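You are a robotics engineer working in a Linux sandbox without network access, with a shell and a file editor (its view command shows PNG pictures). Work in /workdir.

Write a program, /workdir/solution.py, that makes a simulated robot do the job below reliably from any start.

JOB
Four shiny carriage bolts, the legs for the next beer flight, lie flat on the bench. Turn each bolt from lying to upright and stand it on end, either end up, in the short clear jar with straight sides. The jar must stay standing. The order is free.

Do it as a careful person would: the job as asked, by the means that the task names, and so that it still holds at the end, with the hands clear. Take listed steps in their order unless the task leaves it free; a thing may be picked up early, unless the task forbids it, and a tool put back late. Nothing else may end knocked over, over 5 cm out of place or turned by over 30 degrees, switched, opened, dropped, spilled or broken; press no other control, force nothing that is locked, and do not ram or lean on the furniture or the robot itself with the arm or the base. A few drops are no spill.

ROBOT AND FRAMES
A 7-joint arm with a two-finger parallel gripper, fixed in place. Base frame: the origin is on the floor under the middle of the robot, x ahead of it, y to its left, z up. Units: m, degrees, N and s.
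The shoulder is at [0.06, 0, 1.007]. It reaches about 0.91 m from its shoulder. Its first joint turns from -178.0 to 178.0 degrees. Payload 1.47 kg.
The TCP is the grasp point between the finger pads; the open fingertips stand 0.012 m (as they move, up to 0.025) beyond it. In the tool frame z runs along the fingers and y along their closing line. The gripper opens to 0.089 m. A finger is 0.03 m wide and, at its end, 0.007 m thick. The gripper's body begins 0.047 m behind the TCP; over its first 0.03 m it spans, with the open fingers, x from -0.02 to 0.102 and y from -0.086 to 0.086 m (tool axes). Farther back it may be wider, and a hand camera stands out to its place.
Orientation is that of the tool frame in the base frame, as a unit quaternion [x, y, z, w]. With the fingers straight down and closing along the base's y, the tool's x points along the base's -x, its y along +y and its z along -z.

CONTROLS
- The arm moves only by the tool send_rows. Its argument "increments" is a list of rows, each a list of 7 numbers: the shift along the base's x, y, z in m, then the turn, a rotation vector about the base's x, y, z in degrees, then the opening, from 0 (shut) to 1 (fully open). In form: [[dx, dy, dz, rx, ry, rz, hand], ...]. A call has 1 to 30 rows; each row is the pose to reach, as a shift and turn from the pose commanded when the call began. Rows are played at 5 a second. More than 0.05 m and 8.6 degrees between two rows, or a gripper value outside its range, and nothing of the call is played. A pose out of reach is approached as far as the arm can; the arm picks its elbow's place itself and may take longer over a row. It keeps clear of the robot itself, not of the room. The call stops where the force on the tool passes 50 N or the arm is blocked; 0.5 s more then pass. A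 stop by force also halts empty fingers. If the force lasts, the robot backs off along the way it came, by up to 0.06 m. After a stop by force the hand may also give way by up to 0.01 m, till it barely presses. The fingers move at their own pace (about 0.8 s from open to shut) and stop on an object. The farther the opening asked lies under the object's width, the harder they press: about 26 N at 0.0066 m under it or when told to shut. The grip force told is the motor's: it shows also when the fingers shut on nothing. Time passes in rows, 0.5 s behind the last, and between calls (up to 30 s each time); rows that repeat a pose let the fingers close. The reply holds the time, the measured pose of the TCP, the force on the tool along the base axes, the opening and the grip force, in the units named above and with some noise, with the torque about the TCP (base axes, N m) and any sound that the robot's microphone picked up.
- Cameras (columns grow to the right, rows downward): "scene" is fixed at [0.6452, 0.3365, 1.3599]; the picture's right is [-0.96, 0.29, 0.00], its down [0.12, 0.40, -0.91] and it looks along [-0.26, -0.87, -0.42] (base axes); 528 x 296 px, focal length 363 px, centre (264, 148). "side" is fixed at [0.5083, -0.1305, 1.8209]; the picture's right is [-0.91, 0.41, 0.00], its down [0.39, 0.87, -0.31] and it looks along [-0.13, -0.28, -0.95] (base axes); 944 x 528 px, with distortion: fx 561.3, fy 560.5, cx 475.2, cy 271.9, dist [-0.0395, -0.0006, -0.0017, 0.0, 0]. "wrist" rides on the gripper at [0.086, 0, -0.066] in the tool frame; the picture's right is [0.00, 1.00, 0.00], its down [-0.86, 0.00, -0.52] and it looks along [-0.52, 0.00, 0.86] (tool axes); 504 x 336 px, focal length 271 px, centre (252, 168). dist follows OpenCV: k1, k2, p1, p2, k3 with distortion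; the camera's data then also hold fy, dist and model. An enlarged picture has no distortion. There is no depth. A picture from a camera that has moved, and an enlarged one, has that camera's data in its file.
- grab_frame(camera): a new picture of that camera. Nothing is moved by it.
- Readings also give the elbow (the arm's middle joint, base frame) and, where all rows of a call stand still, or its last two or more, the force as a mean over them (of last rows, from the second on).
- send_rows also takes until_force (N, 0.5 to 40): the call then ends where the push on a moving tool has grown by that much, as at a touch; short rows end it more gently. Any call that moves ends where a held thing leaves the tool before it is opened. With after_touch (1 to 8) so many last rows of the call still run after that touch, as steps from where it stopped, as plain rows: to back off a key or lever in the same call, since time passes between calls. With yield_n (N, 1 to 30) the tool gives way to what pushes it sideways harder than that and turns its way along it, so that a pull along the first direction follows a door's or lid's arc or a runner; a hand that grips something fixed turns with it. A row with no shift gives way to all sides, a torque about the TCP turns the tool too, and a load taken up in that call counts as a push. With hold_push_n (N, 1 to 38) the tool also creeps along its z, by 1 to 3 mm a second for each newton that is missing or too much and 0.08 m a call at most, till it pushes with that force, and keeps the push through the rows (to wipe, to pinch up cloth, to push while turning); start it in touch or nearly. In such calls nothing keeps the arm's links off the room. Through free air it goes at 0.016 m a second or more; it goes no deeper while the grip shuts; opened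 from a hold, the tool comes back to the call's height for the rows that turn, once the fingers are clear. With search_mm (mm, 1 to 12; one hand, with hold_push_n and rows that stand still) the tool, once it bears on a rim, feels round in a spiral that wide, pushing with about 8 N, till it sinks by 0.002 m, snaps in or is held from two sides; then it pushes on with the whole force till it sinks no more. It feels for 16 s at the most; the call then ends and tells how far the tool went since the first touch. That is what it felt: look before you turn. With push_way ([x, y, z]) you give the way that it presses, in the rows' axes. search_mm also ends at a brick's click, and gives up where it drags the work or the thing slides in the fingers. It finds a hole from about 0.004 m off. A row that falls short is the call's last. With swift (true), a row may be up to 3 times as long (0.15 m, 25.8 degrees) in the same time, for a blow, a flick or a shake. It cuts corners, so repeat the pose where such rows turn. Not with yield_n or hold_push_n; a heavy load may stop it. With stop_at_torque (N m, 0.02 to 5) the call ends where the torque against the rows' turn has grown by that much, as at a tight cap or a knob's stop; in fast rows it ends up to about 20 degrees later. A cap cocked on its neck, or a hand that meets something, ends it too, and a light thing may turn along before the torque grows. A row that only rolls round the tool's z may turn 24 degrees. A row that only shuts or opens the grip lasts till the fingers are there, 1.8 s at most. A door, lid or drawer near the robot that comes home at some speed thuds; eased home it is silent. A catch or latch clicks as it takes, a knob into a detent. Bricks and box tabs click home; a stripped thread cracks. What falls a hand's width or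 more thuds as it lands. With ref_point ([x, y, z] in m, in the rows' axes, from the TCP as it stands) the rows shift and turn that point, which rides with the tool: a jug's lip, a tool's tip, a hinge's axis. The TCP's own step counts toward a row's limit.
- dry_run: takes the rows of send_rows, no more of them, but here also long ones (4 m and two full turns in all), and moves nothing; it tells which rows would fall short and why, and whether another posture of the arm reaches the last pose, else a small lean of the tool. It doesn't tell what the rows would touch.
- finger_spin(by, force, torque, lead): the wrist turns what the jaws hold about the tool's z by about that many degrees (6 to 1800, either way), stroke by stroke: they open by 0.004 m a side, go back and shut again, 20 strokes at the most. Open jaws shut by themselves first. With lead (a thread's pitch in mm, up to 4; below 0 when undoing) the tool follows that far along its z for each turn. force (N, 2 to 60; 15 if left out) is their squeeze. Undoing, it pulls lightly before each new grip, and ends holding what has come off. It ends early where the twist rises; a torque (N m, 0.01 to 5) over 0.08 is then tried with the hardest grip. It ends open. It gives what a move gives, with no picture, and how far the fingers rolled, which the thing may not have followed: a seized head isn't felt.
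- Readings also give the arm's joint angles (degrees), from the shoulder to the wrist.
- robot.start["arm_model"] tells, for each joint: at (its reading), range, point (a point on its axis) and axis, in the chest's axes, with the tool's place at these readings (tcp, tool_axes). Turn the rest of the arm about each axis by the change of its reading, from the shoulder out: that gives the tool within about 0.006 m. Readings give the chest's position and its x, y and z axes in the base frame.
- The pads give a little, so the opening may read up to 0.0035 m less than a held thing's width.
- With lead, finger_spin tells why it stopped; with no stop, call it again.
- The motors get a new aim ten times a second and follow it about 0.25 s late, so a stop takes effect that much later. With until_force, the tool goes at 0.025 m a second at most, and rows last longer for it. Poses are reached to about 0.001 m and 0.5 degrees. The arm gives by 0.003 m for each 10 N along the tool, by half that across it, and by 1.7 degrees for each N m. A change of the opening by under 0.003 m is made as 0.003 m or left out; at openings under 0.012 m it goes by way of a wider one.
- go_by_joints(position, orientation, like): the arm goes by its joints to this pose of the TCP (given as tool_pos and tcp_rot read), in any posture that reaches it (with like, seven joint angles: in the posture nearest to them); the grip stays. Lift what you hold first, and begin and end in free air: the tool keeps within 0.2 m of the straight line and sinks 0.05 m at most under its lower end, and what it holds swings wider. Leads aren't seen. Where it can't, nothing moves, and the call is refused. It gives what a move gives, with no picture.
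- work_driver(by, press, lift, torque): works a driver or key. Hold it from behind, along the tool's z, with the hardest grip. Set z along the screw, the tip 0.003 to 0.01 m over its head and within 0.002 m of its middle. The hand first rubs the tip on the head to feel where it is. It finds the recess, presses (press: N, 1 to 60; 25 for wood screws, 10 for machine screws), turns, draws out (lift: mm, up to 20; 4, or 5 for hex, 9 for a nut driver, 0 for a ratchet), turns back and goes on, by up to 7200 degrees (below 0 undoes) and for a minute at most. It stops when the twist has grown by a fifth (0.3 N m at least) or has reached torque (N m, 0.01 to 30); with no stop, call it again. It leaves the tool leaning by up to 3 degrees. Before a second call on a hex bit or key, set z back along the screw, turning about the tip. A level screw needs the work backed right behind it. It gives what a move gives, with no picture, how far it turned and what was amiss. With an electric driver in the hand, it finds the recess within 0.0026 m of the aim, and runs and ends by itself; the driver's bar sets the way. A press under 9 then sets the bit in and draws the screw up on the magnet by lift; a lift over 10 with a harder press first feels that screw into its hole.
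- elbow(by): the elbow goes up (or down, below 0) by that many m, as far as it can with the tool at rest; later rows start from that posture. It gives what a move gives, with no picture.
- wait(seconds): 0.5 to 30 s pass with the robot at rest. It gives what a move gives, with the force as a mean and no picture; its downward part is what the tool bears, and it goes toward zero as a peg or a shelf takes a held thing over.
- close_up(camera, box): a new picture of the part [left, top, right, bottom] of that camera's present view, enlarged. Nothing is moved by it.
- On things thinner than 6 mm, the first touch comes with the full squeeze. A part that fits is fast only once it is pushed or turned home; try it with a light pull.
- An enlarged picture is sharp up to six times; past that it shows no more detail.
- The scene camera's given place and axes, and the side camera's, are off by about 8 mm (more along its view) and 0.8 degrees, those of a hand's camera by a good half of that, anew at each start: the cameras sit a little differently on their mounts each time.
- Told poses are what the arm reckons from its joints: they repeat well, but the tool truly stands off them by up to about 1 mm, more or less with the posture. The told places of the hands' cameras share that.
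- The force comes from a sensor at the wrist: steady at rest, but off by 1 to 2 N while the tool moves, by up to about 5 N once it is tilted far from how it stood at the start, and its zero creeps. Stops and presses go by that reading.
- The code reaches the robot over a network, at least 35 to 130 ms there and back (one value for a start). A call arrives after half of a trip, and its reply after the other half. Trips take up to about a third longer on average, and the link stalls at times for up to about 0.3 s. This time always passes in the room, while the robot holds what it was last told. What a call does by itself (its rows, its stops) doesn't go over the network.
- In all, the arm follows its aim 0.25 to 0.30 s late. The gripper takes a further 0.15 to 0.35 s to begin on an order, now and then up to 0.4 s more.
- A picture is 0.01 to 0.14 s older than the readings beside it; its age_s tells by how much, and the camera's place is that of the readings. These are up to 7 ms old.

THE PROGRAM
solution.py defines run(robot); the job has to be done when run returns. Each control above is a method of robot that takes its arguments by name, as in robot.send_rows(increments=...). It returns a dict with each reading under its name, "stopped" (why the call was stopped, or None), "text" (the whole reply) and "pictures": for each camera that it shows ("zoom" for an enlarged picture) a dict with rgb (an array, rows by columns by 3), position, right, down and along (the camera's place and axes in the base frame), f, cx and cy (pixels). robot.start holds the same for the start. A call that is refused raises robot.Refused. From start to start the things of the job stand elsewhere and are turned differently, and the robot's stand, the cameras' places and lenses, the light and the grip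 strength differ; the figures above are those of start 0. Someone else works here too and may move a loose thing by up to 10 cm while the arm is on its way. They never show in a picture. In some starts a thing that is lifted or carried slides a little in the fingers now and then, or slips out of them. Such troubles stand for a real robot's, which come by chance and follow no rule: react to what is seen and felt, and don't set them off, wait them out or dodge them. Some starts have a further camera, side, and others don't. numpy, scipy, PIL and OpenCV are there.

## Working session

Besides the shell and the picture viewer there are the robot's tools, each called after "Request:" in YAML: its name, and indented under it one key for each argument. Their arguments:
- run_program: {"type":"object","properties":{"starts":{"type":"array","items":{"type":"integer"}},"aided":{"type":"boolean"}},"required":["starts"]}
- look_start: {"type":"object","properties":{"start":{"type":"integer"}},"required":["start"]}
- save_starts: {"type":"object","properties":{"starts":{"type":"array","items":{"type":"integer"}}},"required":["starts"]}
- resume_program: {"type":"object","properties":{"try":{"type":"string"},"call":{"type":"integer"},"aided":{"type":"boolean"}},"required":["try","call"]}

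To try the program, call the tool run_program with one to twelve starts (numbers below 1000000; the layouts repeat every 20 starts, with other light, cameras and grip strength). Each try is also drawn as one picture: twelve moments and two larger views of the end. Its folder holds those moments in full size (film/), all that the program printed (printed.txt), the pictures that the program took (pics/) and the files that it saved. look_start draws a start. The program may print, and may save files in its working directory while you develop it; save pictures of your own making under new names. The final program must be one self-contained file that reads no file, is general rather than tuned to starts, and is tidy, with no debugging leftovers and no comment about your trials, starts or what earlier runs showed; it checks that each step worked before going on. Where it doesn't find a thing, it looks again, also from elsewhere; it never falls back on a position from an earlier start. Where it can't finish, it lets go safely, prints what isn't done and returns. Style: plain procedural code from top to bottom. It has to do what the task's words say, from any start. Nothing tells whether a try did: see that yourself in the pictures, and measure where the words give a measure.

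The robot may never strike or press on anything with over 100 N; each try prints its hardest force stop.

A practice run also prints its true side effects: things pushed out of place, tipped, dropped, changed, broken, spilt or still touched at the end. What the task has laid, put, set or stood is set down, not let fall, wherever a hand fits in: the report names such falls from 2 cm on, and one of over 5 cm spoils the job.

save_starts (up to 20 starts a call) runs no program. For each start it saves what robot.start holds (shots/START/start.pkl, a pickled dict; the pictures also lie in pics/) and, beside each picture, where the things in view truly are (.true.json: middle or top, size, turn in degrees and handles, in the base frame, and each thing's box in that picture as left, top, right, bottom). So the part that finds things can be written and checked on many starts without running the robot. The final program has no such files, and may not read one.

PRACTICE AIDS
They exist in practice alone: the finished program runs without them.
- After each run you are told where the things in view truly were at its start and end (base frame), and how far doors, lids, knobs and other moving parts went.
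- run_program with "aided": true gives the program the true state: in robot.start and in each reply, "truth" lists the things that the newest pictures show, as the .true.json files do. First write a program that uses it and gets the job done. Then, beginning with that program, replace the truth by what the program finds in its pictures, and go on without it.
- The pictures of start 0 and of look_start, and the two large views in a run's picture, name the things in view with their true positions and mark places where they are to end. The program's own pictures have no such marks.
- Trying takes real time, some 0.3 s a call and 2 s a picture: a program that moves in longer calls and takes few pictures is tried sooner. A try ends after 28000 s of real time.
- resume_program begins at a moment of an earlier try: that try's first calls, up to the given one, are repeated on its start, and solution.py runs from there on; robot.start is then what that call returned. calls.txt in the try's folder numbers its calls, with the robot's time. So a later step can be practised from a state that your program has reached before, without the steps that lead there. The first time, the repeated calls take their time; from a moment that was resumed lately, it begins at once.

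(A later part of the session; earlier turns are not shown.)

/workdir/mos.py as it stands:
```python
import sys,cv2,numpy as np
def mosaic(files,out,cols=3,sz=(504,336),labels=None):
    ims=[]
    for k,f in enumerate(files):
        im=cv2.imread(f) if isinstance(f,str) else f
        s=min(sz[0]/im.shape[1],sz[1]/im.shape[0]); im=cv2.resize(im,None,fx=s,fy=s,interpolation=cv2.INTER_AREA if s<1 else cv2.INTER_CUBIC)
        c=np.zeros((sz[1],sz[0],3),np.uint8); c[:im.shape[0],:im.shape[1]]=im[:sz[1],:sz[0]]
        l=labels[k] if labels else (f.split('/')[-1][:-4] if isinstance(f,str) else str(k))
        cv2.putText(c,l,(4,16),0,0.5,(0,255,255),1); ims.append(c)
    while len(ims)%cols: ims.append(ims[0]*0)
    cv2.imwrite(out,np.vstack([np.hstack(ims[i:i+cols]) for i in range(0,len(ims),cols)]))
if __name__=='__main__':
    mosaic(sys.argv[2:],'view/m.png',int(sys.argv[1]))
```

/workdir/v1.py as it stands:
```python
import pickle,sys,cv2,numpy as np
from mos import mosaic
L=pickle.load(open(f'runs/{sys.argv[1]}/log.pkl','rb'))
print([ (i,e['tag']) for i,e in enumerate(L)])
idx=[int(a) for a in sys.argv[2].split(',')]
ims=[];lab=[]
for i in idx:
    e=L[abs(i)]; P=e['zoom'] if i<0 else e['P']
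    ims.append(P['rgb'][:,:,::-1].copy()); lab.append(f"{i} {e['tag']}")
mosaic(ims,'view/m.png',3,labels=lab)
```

View /workdir/view/m.png

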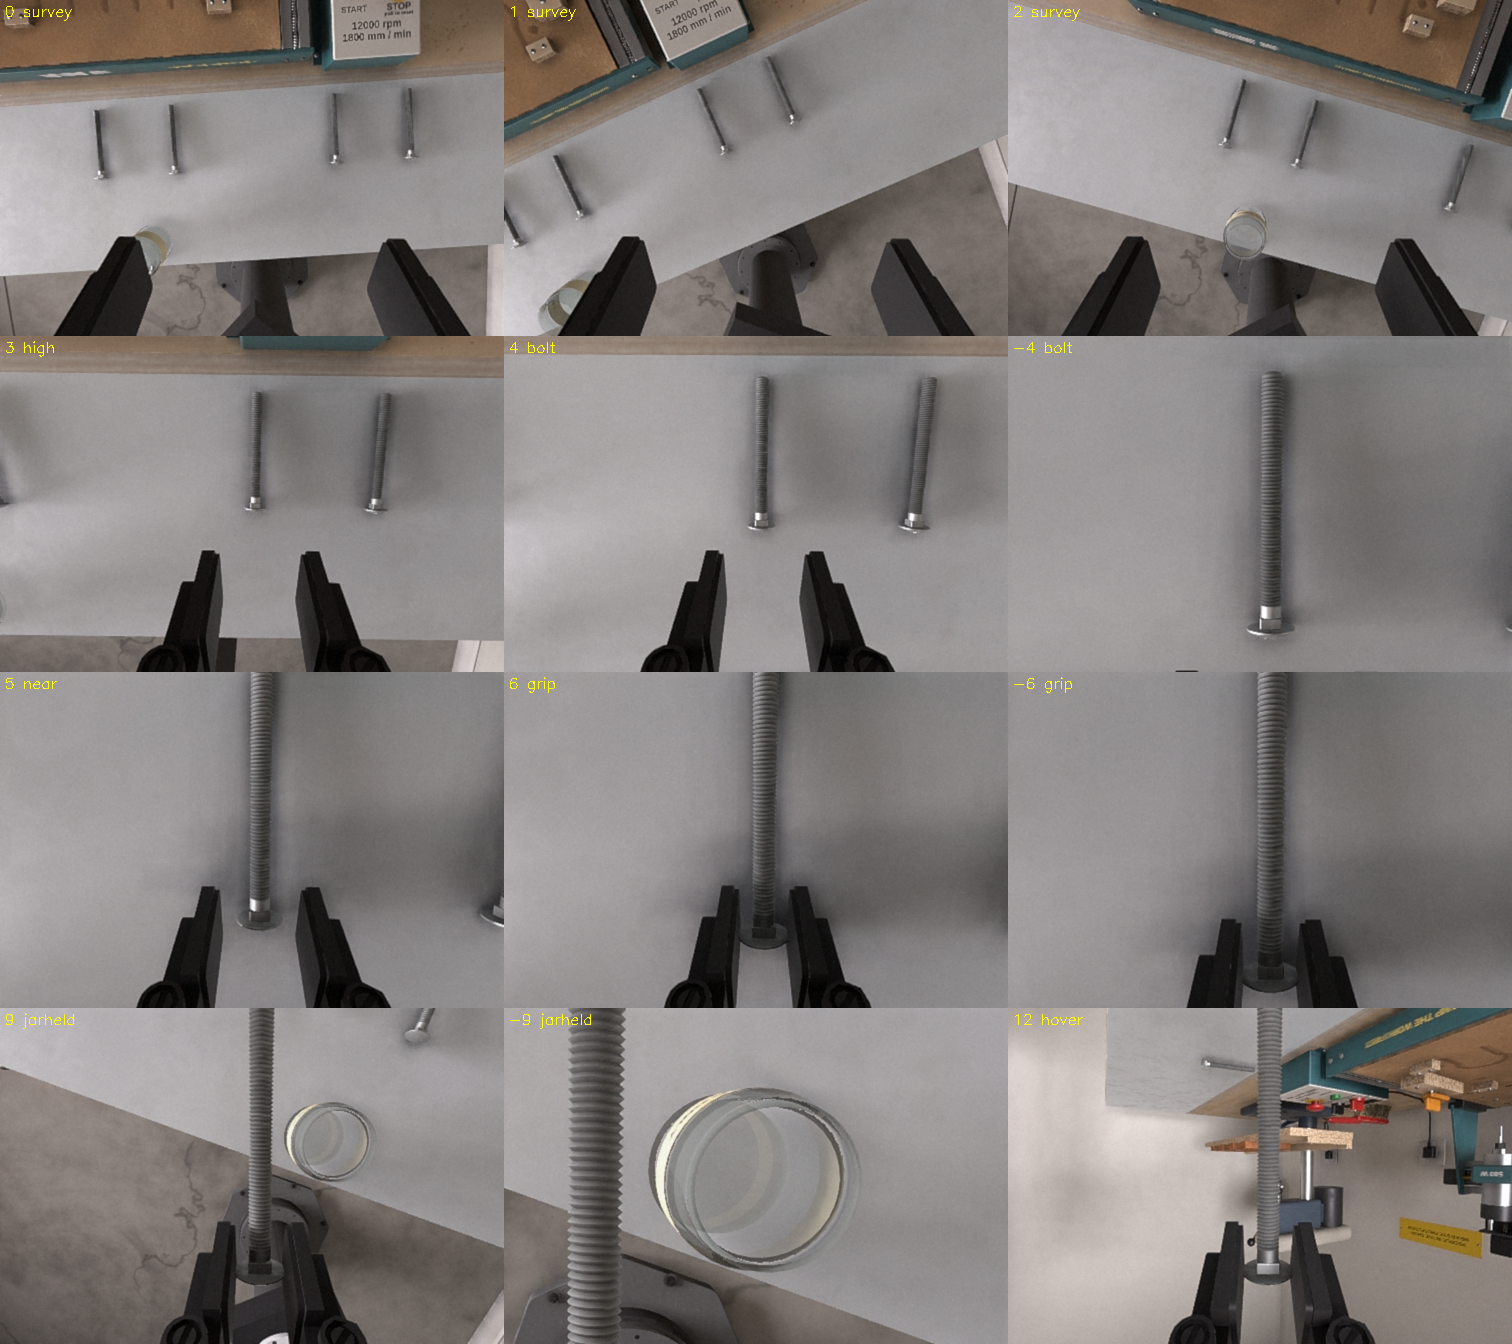

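```bash
cd /workdir && cat > data.py <<'E'
import pickle,glob,numpy as np
def logs(pat='runs/00[67]_*'):
    out={}
    for d in sorted(glob.glob(pat)):
        try: out[int(d.split('start')[1])]=pickle.load(open(d+'/log.pkl','rb'))
        except FileNotFoundError: pass
    return dict(sorted(out.items()))
E
cat > v2.py <<'E'
import sys,cv2,numpy as np
from mos import mosaic
from data import logs
D=logs(); tag=sys.argv[1]; k=int(sys.argv[2]); key=sys.argv[3]
ims=[];lab=[]
for s,L in D.items():
    E=[e for e in L if e['tag']==tag]
    if len(E)<=k: continue
    ims.append(E[k][key]['rgb'][:,:,::-1].copy()); lab.append(f"{s} {tag}")
mosaic(ims,'view/m.png',3,labels=lab)
E
python3 v2.py survey 0 P
```

```text
(no output)
```

View /workdir/view/m.png

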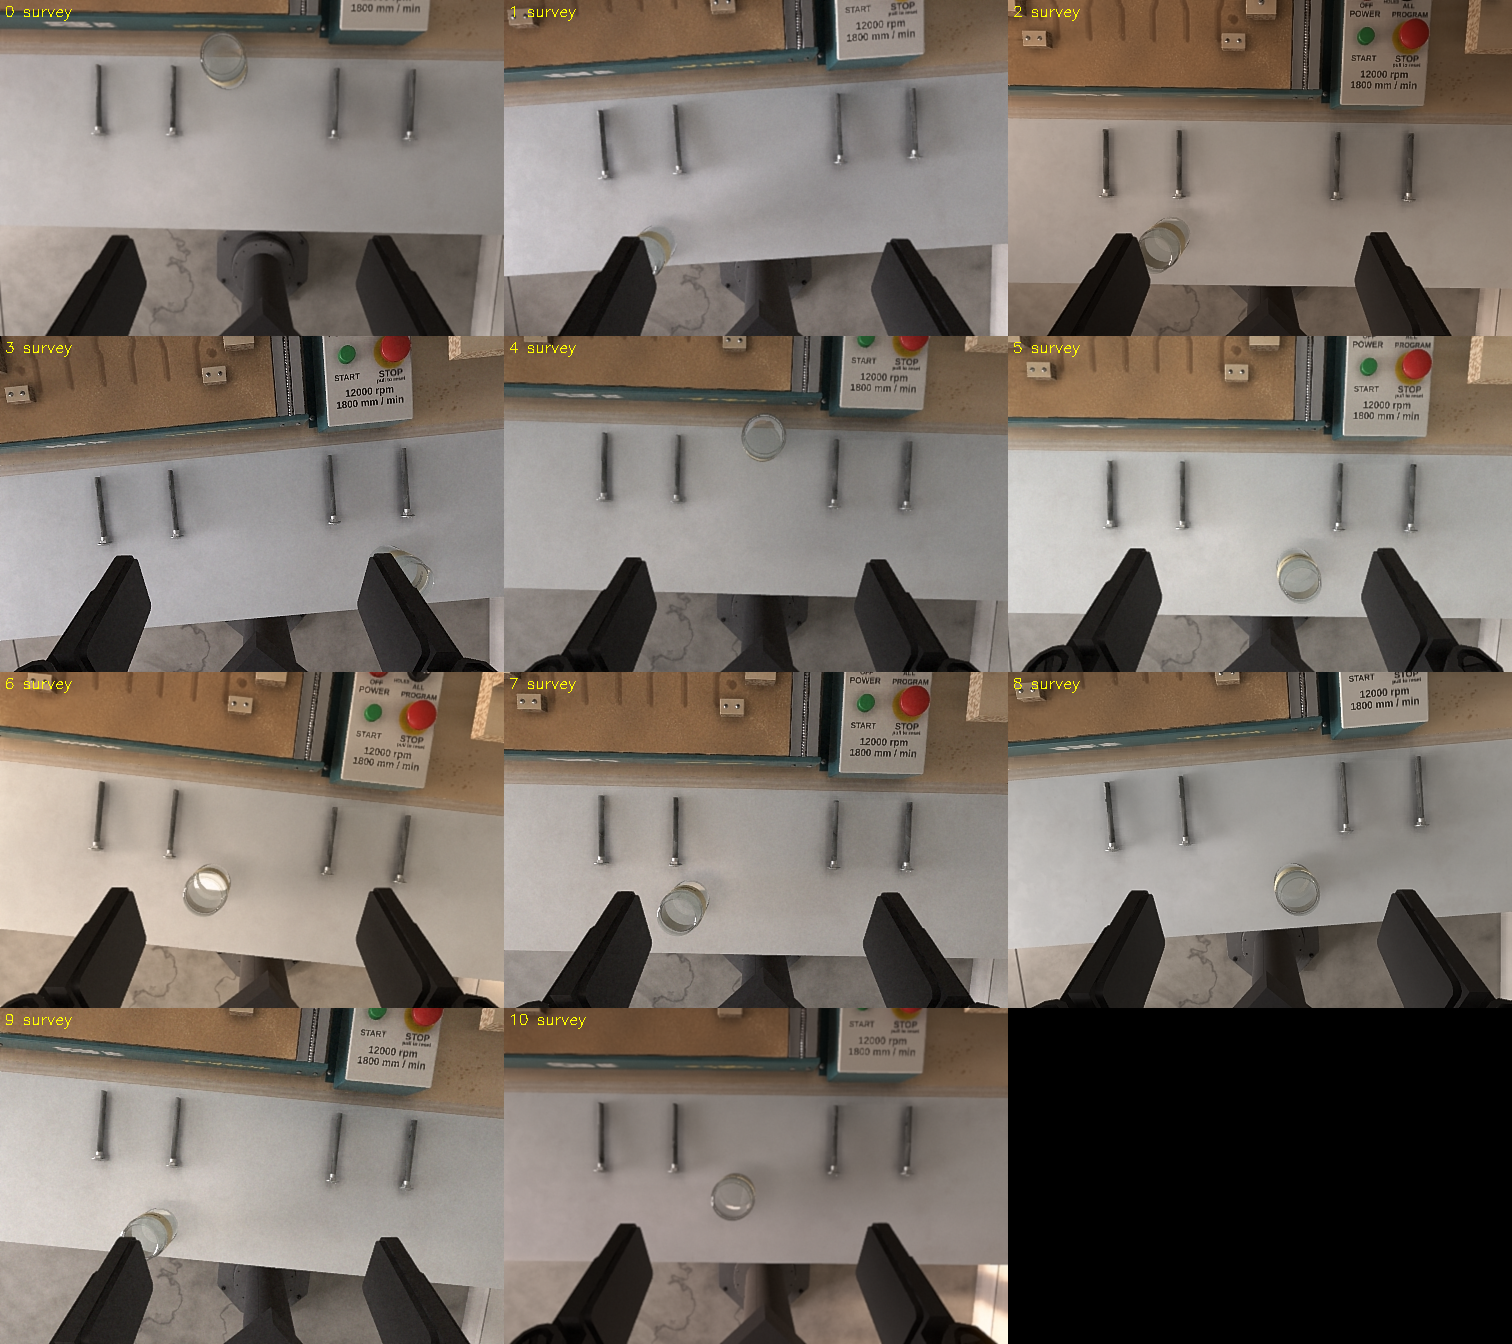

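```bash
cd /workdir && python3 -c "
import pickle,numpy as np
from data import logs
for i in range(20):
    s=pickle.load(open(f'shots/{i}/start.pkl','rb'))
    print(i,{c:(P['rgb'].shape[:2],round(P['f'],1),P['cx'],P['cy'],'dist' in P) for c,P in s['pictures'].items()},np.round(s['tool_pos'],2))
print({k:v for k,v in s['pictures']['wrist'].items() if k!='rgb'})
D=logs()
for e in D[1][:17]:
    if e['zoom']: print(e['tag'],e['zoom']['rgb'].shape,round(e['zoom']['f']))
print(D[1][0]['fingers']['rgb'].shape,{k:v for k,v in D[1][0]['fingers'].items() if k!='rgb'})
print(D[1][4]['truth'])
"; nproc; python3 -c "import cv2,scipy,numpy;print(cv2.__version__,scipy.__version__,numpy.__version__)"
```

```text
0 {'scene': ((296, 528), 362.8, 264.0, 148.0, False), 'wrist': ((336, 504), 270.9, 252.0, 168.0, False), 'side': ((528, 944), 561.3, 475.2, 271.9, True)} [ 0.12 -0.42  1.16]
1 {'scene': ((296, 528), 349.8, 264.0, 148.0, False), 'wrist': ((336, 504), 270.9, 252.0, 168.0, False), 'side': ((528, 944), 552.1, 475.2, 271.9, True)} [ 0.25 -0.32  1.18]
2 {'scene': ((296, 528), 378.1, 264.0, 148.0, False), 'wrist': ((336, 504), 270.9, 252.0, 168.0, False), 'side': ((528, 944), 534.2, 475.2, 271.9, True)} [0.44 0.01 1.16]
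3 {'scene': ((296, 528), 346.3, 264.0, 148.0, False), 'wrist': ((336, 504), 270.9, 252.0, 168.0, False), 'side': ((528, 944), 615.8, 475.2, 271.9, True)} [-0.03 -0.39  1.23]
4 {'scene': ((296, 528), 337.9, 264.0, 148.0, False), 'wrist': ((336, 504), 270.9, 252.0, 168.0, False), 'side': ((528, 944), 694.4, 475.2, 271.9, True)} [ 0.42 -0.15  1.16]
5 {'scene': ((296, 528), 331.5, 264.0, 148.0, False), 'wrist': ((336, 504), 270.9, 252.0, 168.0, False), 'side': ((528, 944), 660.2, 475.2, 271.9, True)} [ 0.39 -0.02  1.2 ]
6 {'scene': ((296, 528), 380.3, 264.0, 148.0, False), 'wrist': ((336, 504), 270.9, 252.0, 168.0, False), 'side': ((528, 944), 596.5, 475.2, 271.9, True)} [ 0.36 -0.05  1.16]
7 {'scene': ((296, 528), 351.7, 264.0, 148.0, False), 'wrist': ((336, 504), 270.9, 252.0, 168.0, False), 'side': ((528, 944), 596.9, 475.2, 271.9, True)} [ 0.07 -0.36  1.25]
8 {'scene': ((296, 528), 406.6, 264.0, 148.0, False), 'wrist': ((336, 504), 270.9, 252.0, 168.0, False), 'side': ((528, 944), 635.9, 475.2, 271.9, True)} [ 0.09 -0.41  1.21]
9 {'scene': ((296, 528), 385.3, 264.0, 148.0, False), 'wrist': ((336, 504), 270.9, 252.0, 168.0, False), 'side': ((528, 944), 615.0, 475.2, 271.9, True)} [ 0.33 -0.22  1.26]
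10 {'scene': ((296, 528), 350.7, 264.0, 148.0, False), 'wrist': ((336, 504), 270.9, 252.0, 168.0, False), 'side': ((528, 944), 694.4, 475.2, 271.9, True)} [ 0.19 -0.36  1.17]
11 {'scene': ((296, 528), 391.5, 264.0, 148.0, False), 'wrist': ((336, 504), 270.9, 252.0, 168.0, False), 'side': ((528, 944), 642.7, 475.2, 271.9, True)} [ 0.36 -0.15  1.22]
12 {'scene': ((296, 528), 332.0, 264.0, 148.0, False), 'wrist': ((336, 504), 270.9, 252.0, 168.0, False), 'side': ((528, 944), 637.6, 475.2, 271.9, True)} [ 0.39 -0.03  1.2 ]
13 {'scene': ((296, 528), 406.6, 264.0, 148.0, False), 'wrist': ((336, 504), 270.9, 252.0, 168.0, False), 'side': ((528, 944), 580.2, 475.2, 271.9, True)} [ 0.46 -0.14  1.18]
14 {'scene': ((296, 528), 406.6, 264.0, 148.0, False), 'wrist': ((336, 504), 270.9, 252.0, 168.0, False), 'side': ((528, 944), 626.1, 475.2, 271.9, True)} [ 0.38 -0.27  1.21]
15 {'scene': ((296, 528), 359.1, 264.0, 148.0, False), 'wrist': ((336, 504), 270.9, 252.0, 168.0, False), 'side': ((528, 944), 593.4, 475.2, 271.9, True)} [ 0.16 -0.28  1.26]
16 {'scene': ((296, 528), 369.6, 264.0, 148.0, False), 'wrist': ((336, 504), 270.9, 252.0, 168.0, False), 'side': ((528, 944), 506.3, 475.2, 271.9, True)} [ 0.43 -0.18  1.22]
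17 {'scene': ((296, 528), 342.9, 264.0, 148.0, False), 'wrist': ((336, 504), 270.9, 252.0, 168.0, False), 'side': ((528, 944), 531.3, 475.2, 271.9, True)} [ 0.44 -0.15  1.18]
18 {'scene': ((296, 528), 333.1, 264.0, 148.0, False), 'wrist': ((336, 504), 270.9, 252.0, 168.0, False), 'side': ((528, 944), 597.8, 475.2, 271.9, True)} [ 0.23 -0.3   1.18]
19 {'scene': ((296, 528), 406.6, 264.0, 148.0, False), 'wrist': ((336, 504), 270.9, 252.0, 168.0, False), 'side': ((528, 944), 512.9, 475.2, 271.9, True)} [ 0.09 -0.36  1.16]
{'position': array([ 0.0041, -0.3559,  1.223 ]), 'right': array([-1.e-04,  1.e+00,  8.e-04]), 'down': array([ 8.566e-01, -3.000e-04,  5.160e-01]), 'along': array([ 5.160e-01,  7.000e-04, -8.566e-01]), 'f': 270.9, 'cx': 252.0, 'cy': 168.0, 'age_s': 0.111}
bolt (336, 504, 3) 467
grip (336, 504, 3) 313
lift (336, 504, 3) 312
up (336, 504, 3) 314
jarheld (336, 504, 3) 623
over (336, 504, 3) 312
turned (336, 504, 3) 313
hover (336, 504, 3) 313
mid (336, 504, 3) 312
down (336, 504, 3) 313
jar (336, 504, 3) 655
(336, 504, 3) {'position': array([ 0.418 , -0.4174,  1.3105]), 'right': array([-0.7576, -0.6527,  0.0019]), 'down': array([-0.649 ,  0.7536,  0.1045]), 'along': array([-0.0696,  0.0779, -0.9945]), 'f': 322.0, 'cx': 252.0, 'cy': 136.3, 'age_s': 0.03}
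[{'name': 'new carriage bolt', 'centre': [0.602, -0.249, 0.868], 'size': [0.022, 0.021, 0.113], 'yaw': -135.0, 'tilt': 87, 'foot_top_z': [0.854, 0.882]}, {'name': 'finish jar', 'centre': [0.433, -0.177, 0.902], 'size': [0.064, 0.064, 0.084], 'yaw': 88.0, 'tilt': 0, 'foot_top_z': [0.86, 0.944]}, {'name': 'new carriage bolt', 'centre': [0.518, -0.334, 0.868], 'size': [0.022, 0.021, 0.113], 'yaw': -135.0, 'tilt': 87, 'foot_top_z': [0.854, 0.882]}, {'name': 'new carriage bolt', 'centre': [0.334, -0.517, 0.868], 'size': [0.022, 0.021, 0.113], 'yaw': -135.0, 'tilt': 87, 'foot_top_z': [0.854, 0.882]}, {'name': 'new carriage bolt', 'centre': [0.249, -0.602, 0.868], 'size': [0.022, 0.021, 0.113], 'yaw': -135.0, 'tilt': 87, 'foot_top_z': [0.854, 0.882]}]
2
4.12.0 1.16.1 2.3.5
```

```bash
cd /workdir && python3 v2.py bolt 1 zoom
```

```text
(no output)
```

View /workdir/view/m.png

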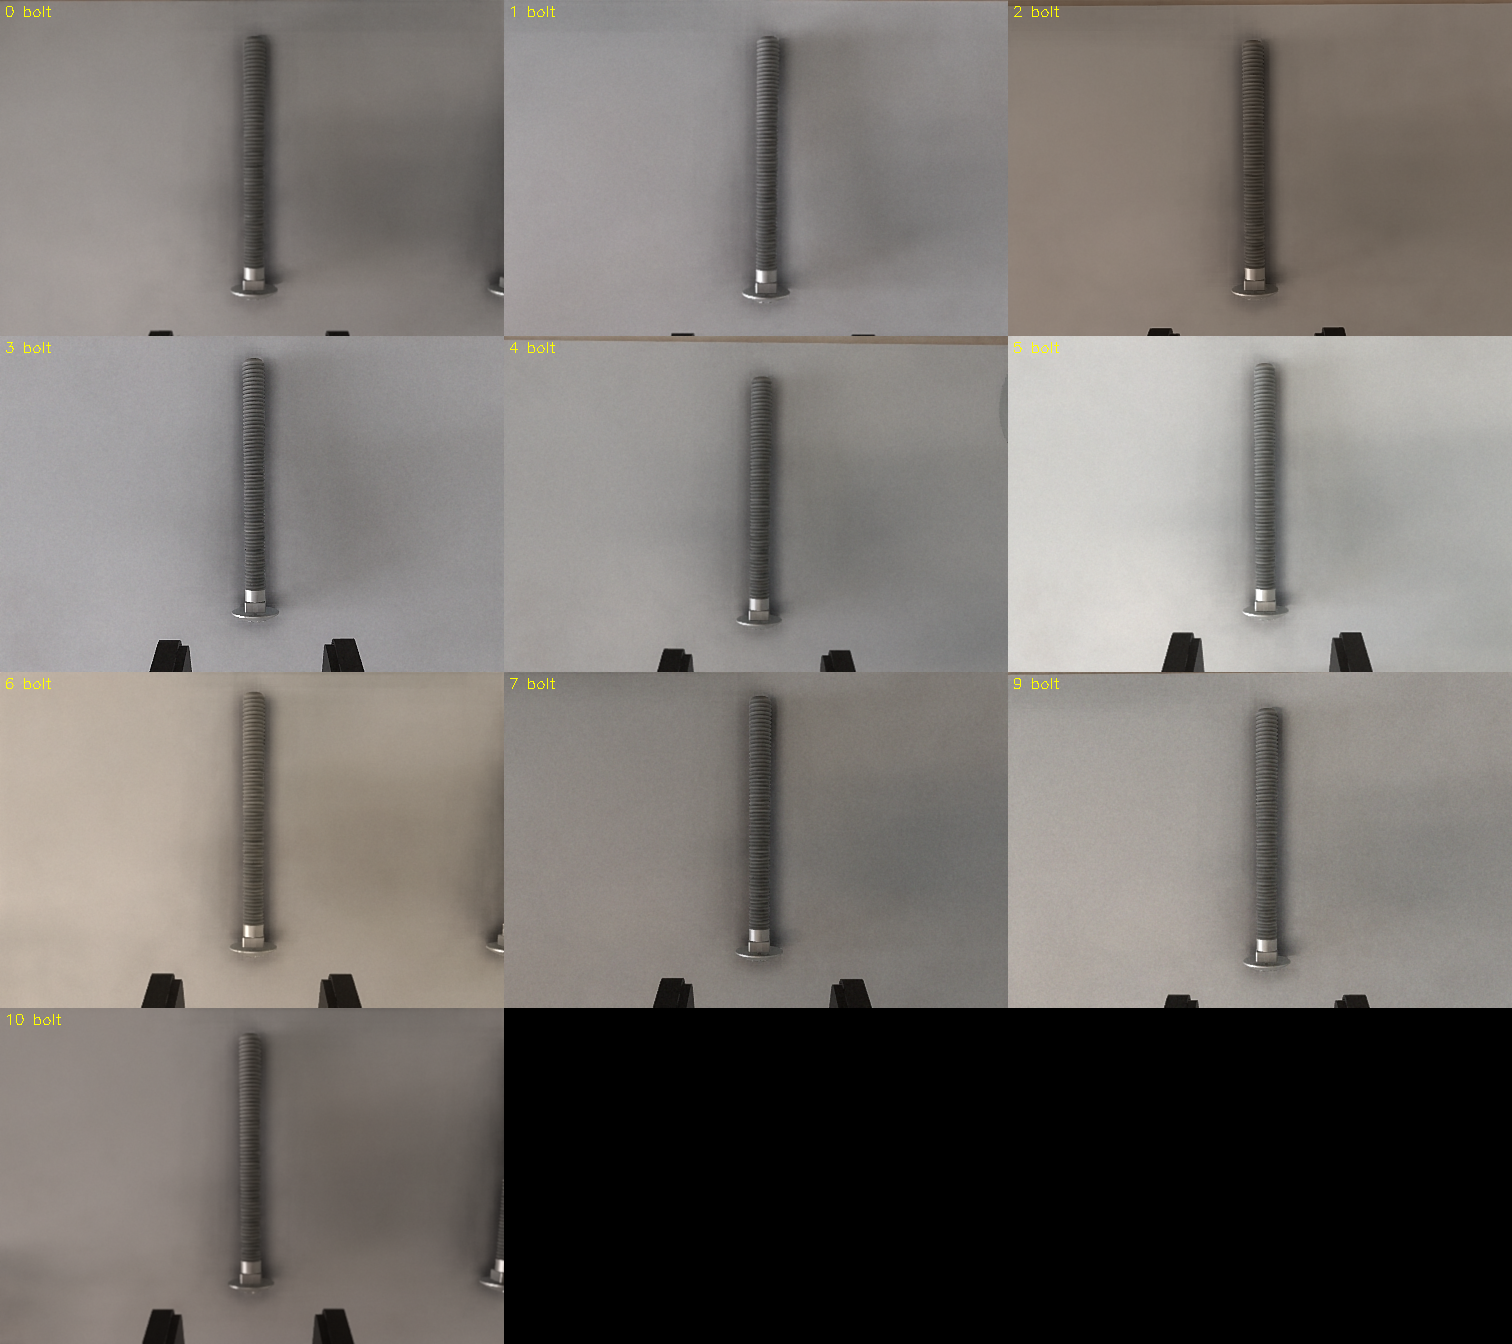

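```bash
cd /workdir && python3 -c "
import cv2,numpy as np
from data import logs
D=logs()
ims=[]
for s in (5,6):
    im=D[s][0]['P']['rgb'][200:336,0:170,::-1]
    im=(255*(im/255.)**0.6).astype(np.uint8)
    im=cv2.resize(im,None,fx=4,fy=4,interpolation=cv2.INTER_CUBIC)
    for u in range(0,170,20): cv2.putText(im,str(u),(u*4,12),0,0.4,(0,0,255)); cv2.line(im,(u*4,0),(u*4,20),(0,0,255))
    for v in range(200,336,20): cv2.putText(im,str(v),(0,(v-200)*4),0,0.4,(0,0,255)); cv2.line(im,(0,(v-200)*4),(20,(v-200)*4),(0,0,255))
    ims.append(im)
    print(D[s][0]['r']['finger_gap'])
cv2.imwrite('view/m.png',np.hstack(ims))
"
```

```text
0.0887
0.0888
```

View /workdir/view/m.png

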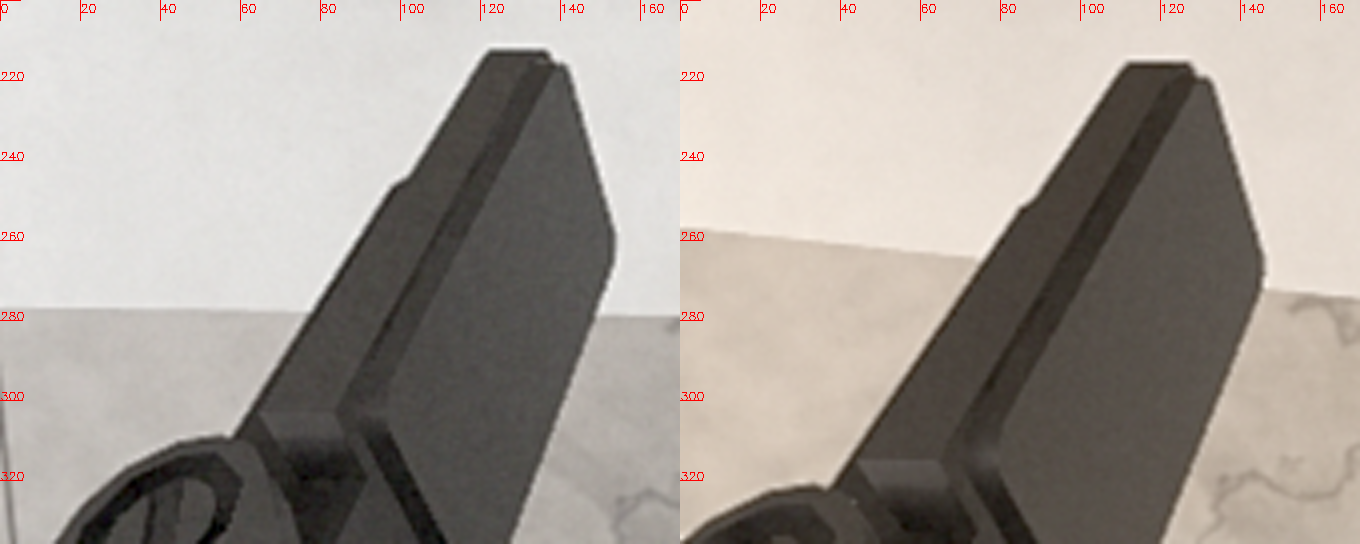

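```bash
cd /workdir && python3 v2.py jarheld 0 zoom && cp view/m.png view/m1.png && python3 v2.py jar 2 zoom
```

```text
(no output)
```

View /workdir/view/m1.png

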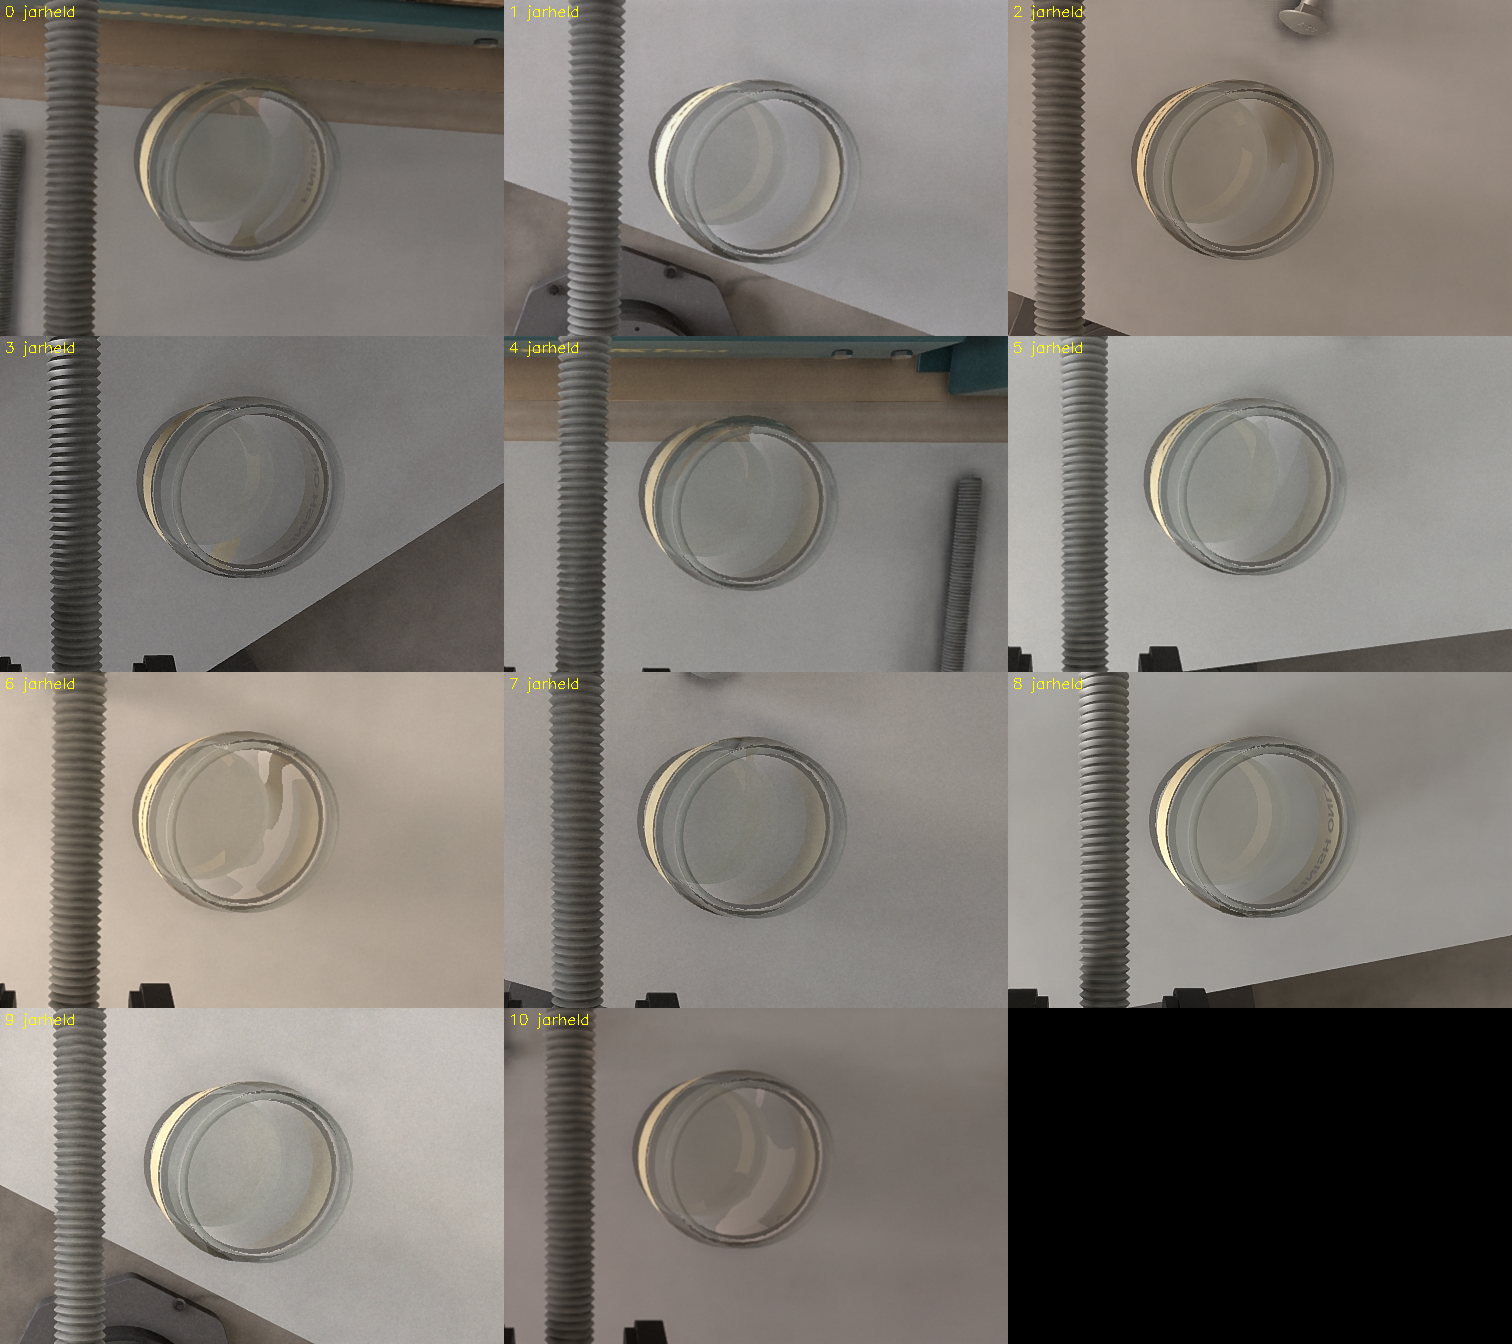

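View /workdir/view/m.png

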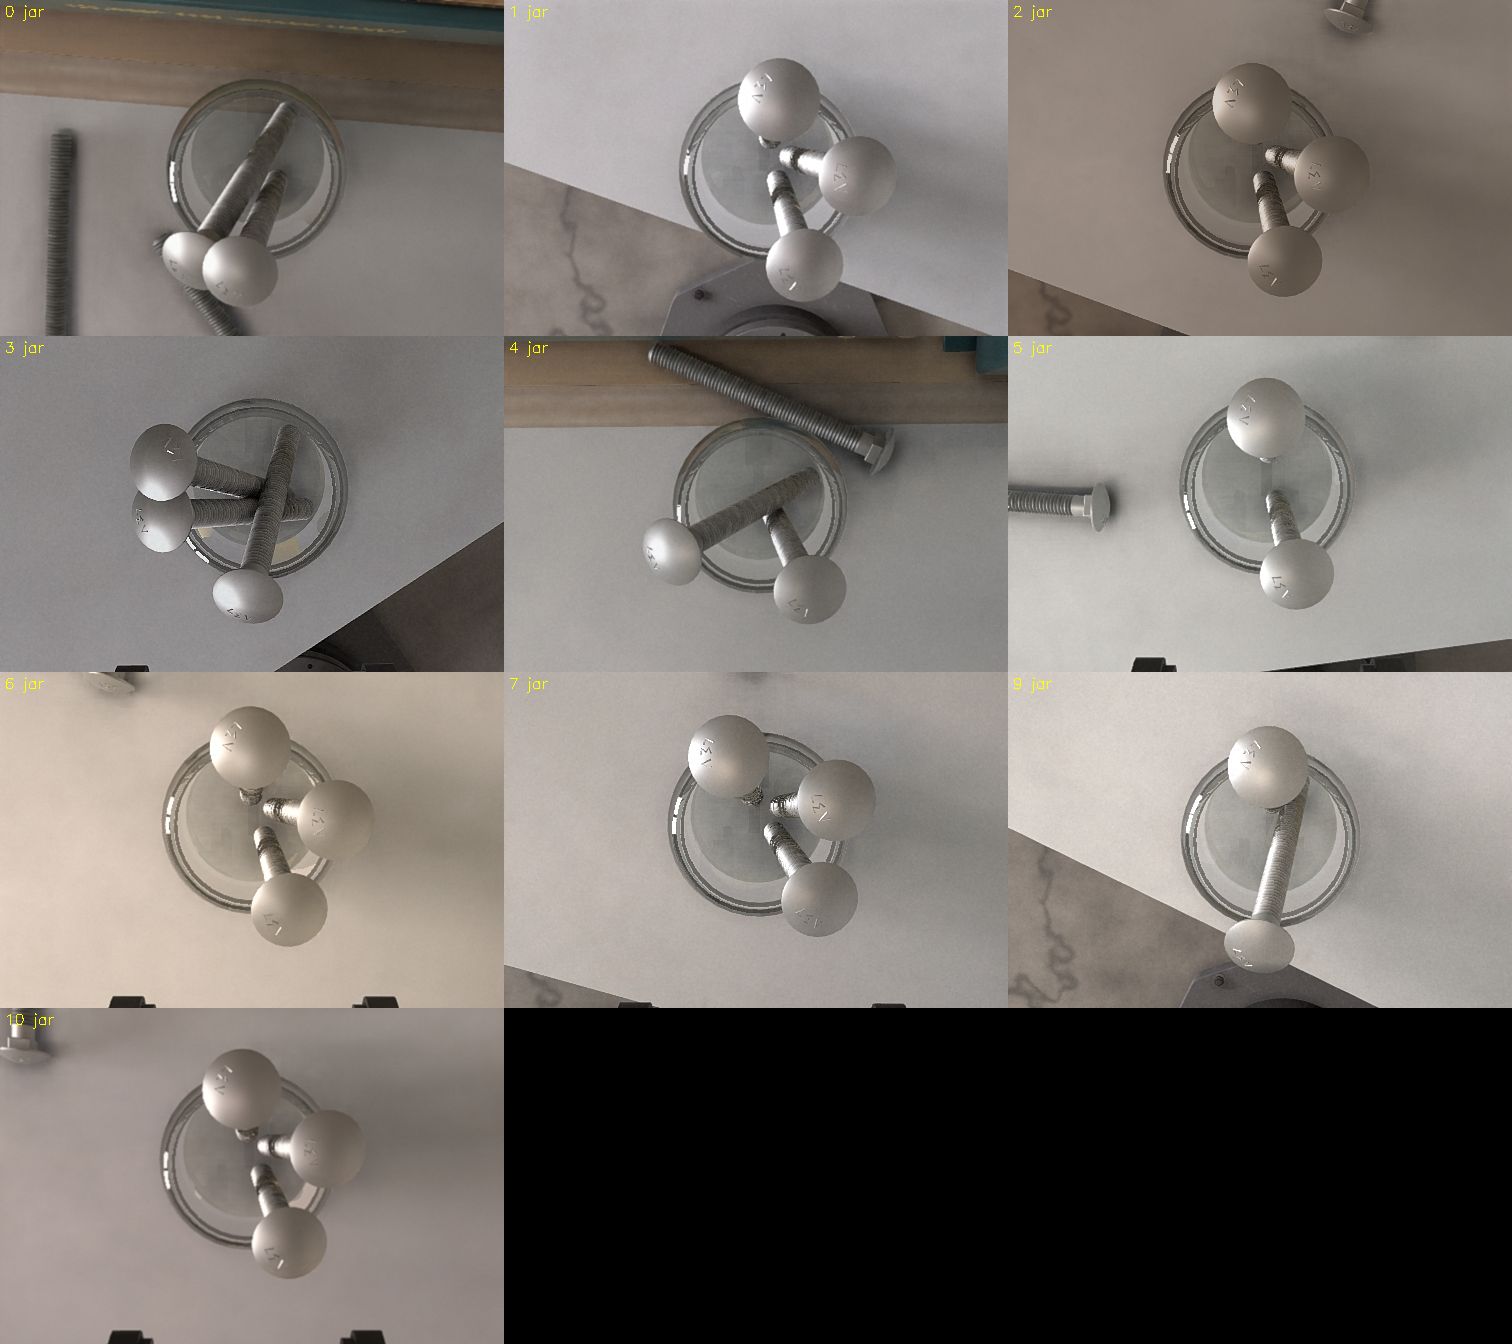

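```bash
cd /workdir
cat > per.py <<'E'
import cv2, numpy as np
from scipy import ndimage
from scipy.optimize import least_squares, minimize
from scipy.spatial.transform import Rotation as Rot
UP=np.array([0,0,1.])
PITCH=0.0254/16
def unit(v): v=np.asarray(v,float); return v/np.linalg.norm(v)
def hdir(az): return np.array([np.cos(np.radians(az)),np.sin(np.radians(az)),0])
def azim(v): return np.degrees(np.arctan2(v[1],v[0]))
def pose(r): return np.array(r['tool_pos']), Rot.from_quat(r['tcp_rot']).as_matrix()
def camera(P,mount=np.zeros(6)):
    A=np.array([P['right'],P['down'],P['along']],float)
    rgb=np.log(P['rgb'].astype(np.float32)+10)
    return dict(img=rgb.mean(2),rgb=rgb,p=np.array(P['position'])+mount[:3]@A,A=Rot.from_rotvec(mount[3:]).as_matrix()@A,f=P['f'],c=np.array([P['cx'],P['cy']])-0.5)
def project(cam,X):
    d=(X-cam['p'])@cam['A'].T
    return cam['c']+cam['f']*d[...,:2]/np.maximum(d[...,2:],1e-6)
def pixels(img,uv):
    uv=np.clip(uv,-10,1e4).astype(np.float32)
    flat=uv.reshape(-1,uv.shape[-2],2)
    return cv2.remap(img,flat,None,cv2.INTER_LINEAR,borderValue=np.nan).reshape(uv.shape[:-1])
def sample(cam,X,key='img'): return pixels(cam[key],project(cam,X))

# finger edges: (from, to) in mm, y counted outward from the pad's face
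EDGES=np.array([[(14,3.0,11.5),(14,6.0,11.5)],[(-10,0,11),(10,0,11)],[(-14.5,0,-8),(-14.5,0,6)],[(15,7,9),(15,7,0)]],float)
def finger_points(r,edges,n=12):
    p,R=pose(r); w=np.linspace(0,1,n)[:,None]
    out=[]
    for side in (1,-1):
        for a,b in edges:
            X=(a+(b-a)*w)/1000+[0,r['finger_gap']/2,0]
            out.append(p+(X*[1,side,1])@R.T)
    return np.array(out)
def calibrate(P,r,edges=EDGES,full=False):
    X=finger_points(r,edges); cam=camera(P); img=cv2.GaussianBlur(cam['img'],(0,0),0.7)
    uv=project(cam,X); t=uv[:,-1]-uv[:,0]; N=np.c_[t[:,1],-t[:,0]]/np.linalg.norm(t,axis=1)[:,None]
    inside=uv.reshape(2,-1,2).mean(1).repeat(len(edges),0)
    N*=np.sign(((uv.mean(1)-inside)*N).sum(1))[:,None]; N=N[:,None]
    pose_of=lambda m: dict(cam,p=cam['p']+m[:3]@cam['A'],A=Rot.from_rotvec(m[3:]).as_matrix()@cam['A'])
    g=np.arange(-10,10.1,0.8)/1000
    T=np.array(np.meshgrid(g,g,g[::2])).reshape(3,-1).T
    uv=project(cam,X[None,:,::3]-(T@cam['A'])[:,None,None])
    step=np.nan_to_num(pixels(img,(uv+2*N).reshape(len(T),-1,2))-pixels(img,(uv-2*N).reshape(len(T),-1,2)))
    m=np.r_[T[np.minimum(step,0.7).mean(1).argmax()],0,0,0]
    lin=cv2.GaussianBlur(P['rgb'].mean(2).astype(np.float32),(0,0),0.7)
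    for reach in (4,3):
        uv=project(pose_of(m),X); k=np.arange(-reach,reach+0.1,0.25)
        prof=np.nan_to_num(np.diff(pixels(lin,uv[:,:,None]+N[:,:,None]*k[:,None]),axis=-1))
        prof=np.maximum(prof-0.5*prof.max(-1,keepdims=True),0)+1e-9
        found=uv+N*((prof*(k[1:]-0.125)).sum(-1)/prof.sum(-1))[...,None]
        res=lambda m: ((project(pose_of(m),X)-found)*N).sum(-1).ravel()
        m=least_squares(lambda m: np.r_[res(m)/1.0,m[:3]/0.004,m[3:]/0.005],m,loss='soft_l1',f_scale=1,x_scale=0.004).x
    if full: return m,X,found,N
    return m,np.median(np.abs(res(m)))
E
cat > t1.py <<'E'
from per import *
from data import logs
from mos import mosaic
D=logs(); ims=[]
for s,L in D.items():
    for e in L[:3]:
        m,X,found,N=calibrate(e['P'],e['r'],full=True)
        uv=project(camera(e['P'],m),X); res=((uv-found)*N).sum(-1).mean(1)
        print(s,(m[:3]*1000).round(2),np.degrees(m[3:]).round(2),res.round(1))
    im=cv2.resize(e['P']['rgb'][190:,60:440,::-1],None,fx=2,fy=2)
    for q in uv.reshape(-1,2): cv2.circle(im,tuple(int(v) for v in (q+0.5-[60,190])*2),1,(0,0,255),-1)
    ims.append(im)
mosaic(ims[:4],'view/m.png',2,sz=(760,292))
E
python3 t1.py
```

```text
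0 [ 0.8  -2.82  2.39] [ 0.03  0.13 -0.18] [-0.3  0.3 -0.6 -0.1  0.2 -0.2 -0.3 -0.3]
0 [ 0.97 -2.95  2.49] [ 0.08  0.08 -0.02] [ 0.  -0.1 -0.4 -0.3  0.2 -0.2 -0.3 -0.4]
0 [ 0.21 -3.09  2.52] [0.09 0.15 0.09] [ 0.  -0.  -0.4 -0.2  0.1 -0.2 -0.4 -0.5]
1 [-3.5  -3.42  5.3 ] [0.06 0.09 0.41] [ 0.1 -0.1 -0.5 -0.4  0.1 -0.1 -0.4 -0.3]
1 [-3.37 -3.56  5.44] [0.05 0.06 0.36] [ 0.1 -0.1 -0.6 -0.4  0.  -0.1 -0.4 -0.3]
1 [-3.96 -3.45  4.8 ] [0.04 0.15 0.59] [ 0.1 -0.  -0.5 -0.3  0.  -0.1 -0.5 -0.4]
2 [ 3.62 -2.61 -0.18] [ 0.06 -0.05 -0.22] [ 0.  -0.1 -0.5 -0.3  0.1 -0.1 -0.6 -0.4]
2 [ 3.97 -2.95 -0.21] [ 0.06 -0.07 -0.2 ] [ 0.1 -0.2 -0.5 -0.4  0.1 -0.1 -0.6 -0.4]
2 [ 3.44 -2.88 -0.2 ] [ 0.07 -0.06 -0.28] [ 0.  -0.1 -0.5 -0.3  0.1 -0.1 -0.6 -0.5]
3 [-0.91  2.73  0.82] [ 0.13  0.06 -0.46] [-0.1  0.1 -0.6 -0.3  0.1 -0.1 -0.6 -0.4]
3 [-0.85  2.89  1.16] [ 0.16  0.05 -0.44] [-0.   0.  -0.6 -0.3  0.1 -0.1 -0.7 -0.5]
3 [-1.17  2.34  1.16] [ 0.13  0.08 -0.37] [-0.   0.  -0.5 -0.3  0.1 -0.1 -0.7 -0.5]
4 [-0.08 -0.36 -4.56] [0.05 0.05 0.43] [ 0.   0.  -0.5 -0.2 -0.  -0.  -0.4 -0.2]
4 [-0.02 -0.12 -4.99] [0.04 0.04 0.44] [ 0.1 -0.  -0.5 -0.3 -0.  -0.  -0.4 -0.2]
4 [-0.03 -0.29 -4.46] [0.04 0.1  0.45] [ 0.   0.1 -0.4 -0.2 -0.  -0.1 -0.5 -0.3]
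5 [-1.01  3.75 -3.25] [ 0.15  0.01 -0.08] [ 0.  -0.1 -0.4 -0.3  0.  -0.  -0.5 -0.3]
5 [-1.25  4.07 -3.2 ] [0.16 0.02 0.03] [ 0.1 -0.1 -0.5 -0.4  0.  -0.1 -0.4 -0.3]
5 [-0.95  3.46 -3.24] [ 0.14  0.03 -0.1 ] [ 0.  -0.  -0.5 -0.3  0.1 -0.1 -0.6 -0.4]
6 [0.18 3.72 2.46] [0.11 0.   0.04] [-0.   0.  -0.5 -0.2 -0.  -0.  -0.5 -0.3]
6 [0.2  3.65 2.52] [ 0.12  0.   -0.02] [-0.   0.  -0.5 -0.2  0.1 -0.1 -0.5 -0.4]
6 [-0.24  3.46  2.71] [ 0.12 -0.01  0.  ] [ 0.  -0.  -0.5 -0.3  0.  -0.  -0.5 -0.4]
7 [-0.99  2.25  3.4 ] [0.18 0.   0.21] [ 0.1 -0.1 -0.6 -0.4 -0.   0.  -0.7 -0.3]
7 [-1.1   2.02  3.38] [ 0.2  -0.01  0.32] [ 0.2 -0.2 -0.6 -0.5 -0.  -0.  -0.6 -0.3]
7 [-1.27  2.08  3.61] [0.19 0.02 0.28] [ 0.1 -0.1 -0.6 -0.4  0.  -0.1 -0.6 -0.4]
8 [-4.64  3.17  4.09] [ 0.12  0.02 -0.1 ] [-0.   0.  -0.8 -0.4  0.1 -0.1 -0.7 -0.4]
8 [-4.47  3.21  4.25] [ 0.12  0.01 -0.15] [-0.  -0.  -0.8 -0.4  0.1 -0.1 -0.7 -0.4]
8 [-4.77  3.38  4.05] [ 0.15  0.   -0.12] [ 0.  -0.  -0.7 -0.4  0.1 -0.  -0.8 -0.5]
9 [-1.58 -1.2   2.28] [0.1  0.18 0.12] [ 0.   0.  -0.6 -0.3  0.1 -0.2 -0.6 -0.6]
9 [-1.69 -1.23  2.54] [0.09 0.15 0.03] [ 0.   0.  -0.7 -0.4  0.2 -0.2 -0.5 -0.5]
9 [-1.68 -1.27  2.55] [0.1  0.24 0.15] [ 0.   0.  -0.7 -0.3  0.2 -0.3 -0.6 -0.6]
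10 [ 1.07  3.54 -1.38] [ 0.06 -0.03 -0.04] [-0.   0.  -0.3 -0.1 -0.   0.  -0.3 -0.1]
10 [ 1.31  3.48 -1.24] [ 0.08 -0.04 -0.19] [ 0.  -0.1 -0.3 -0.3  0.  -0.  -0.3 -0.2]
10 [ 0.55  3.3  -1.31] [ 0.06 -0.01 -0.15] [-0.   0.  -0.3 -0.1 -0.   0.  -0.4 -0.2]
```

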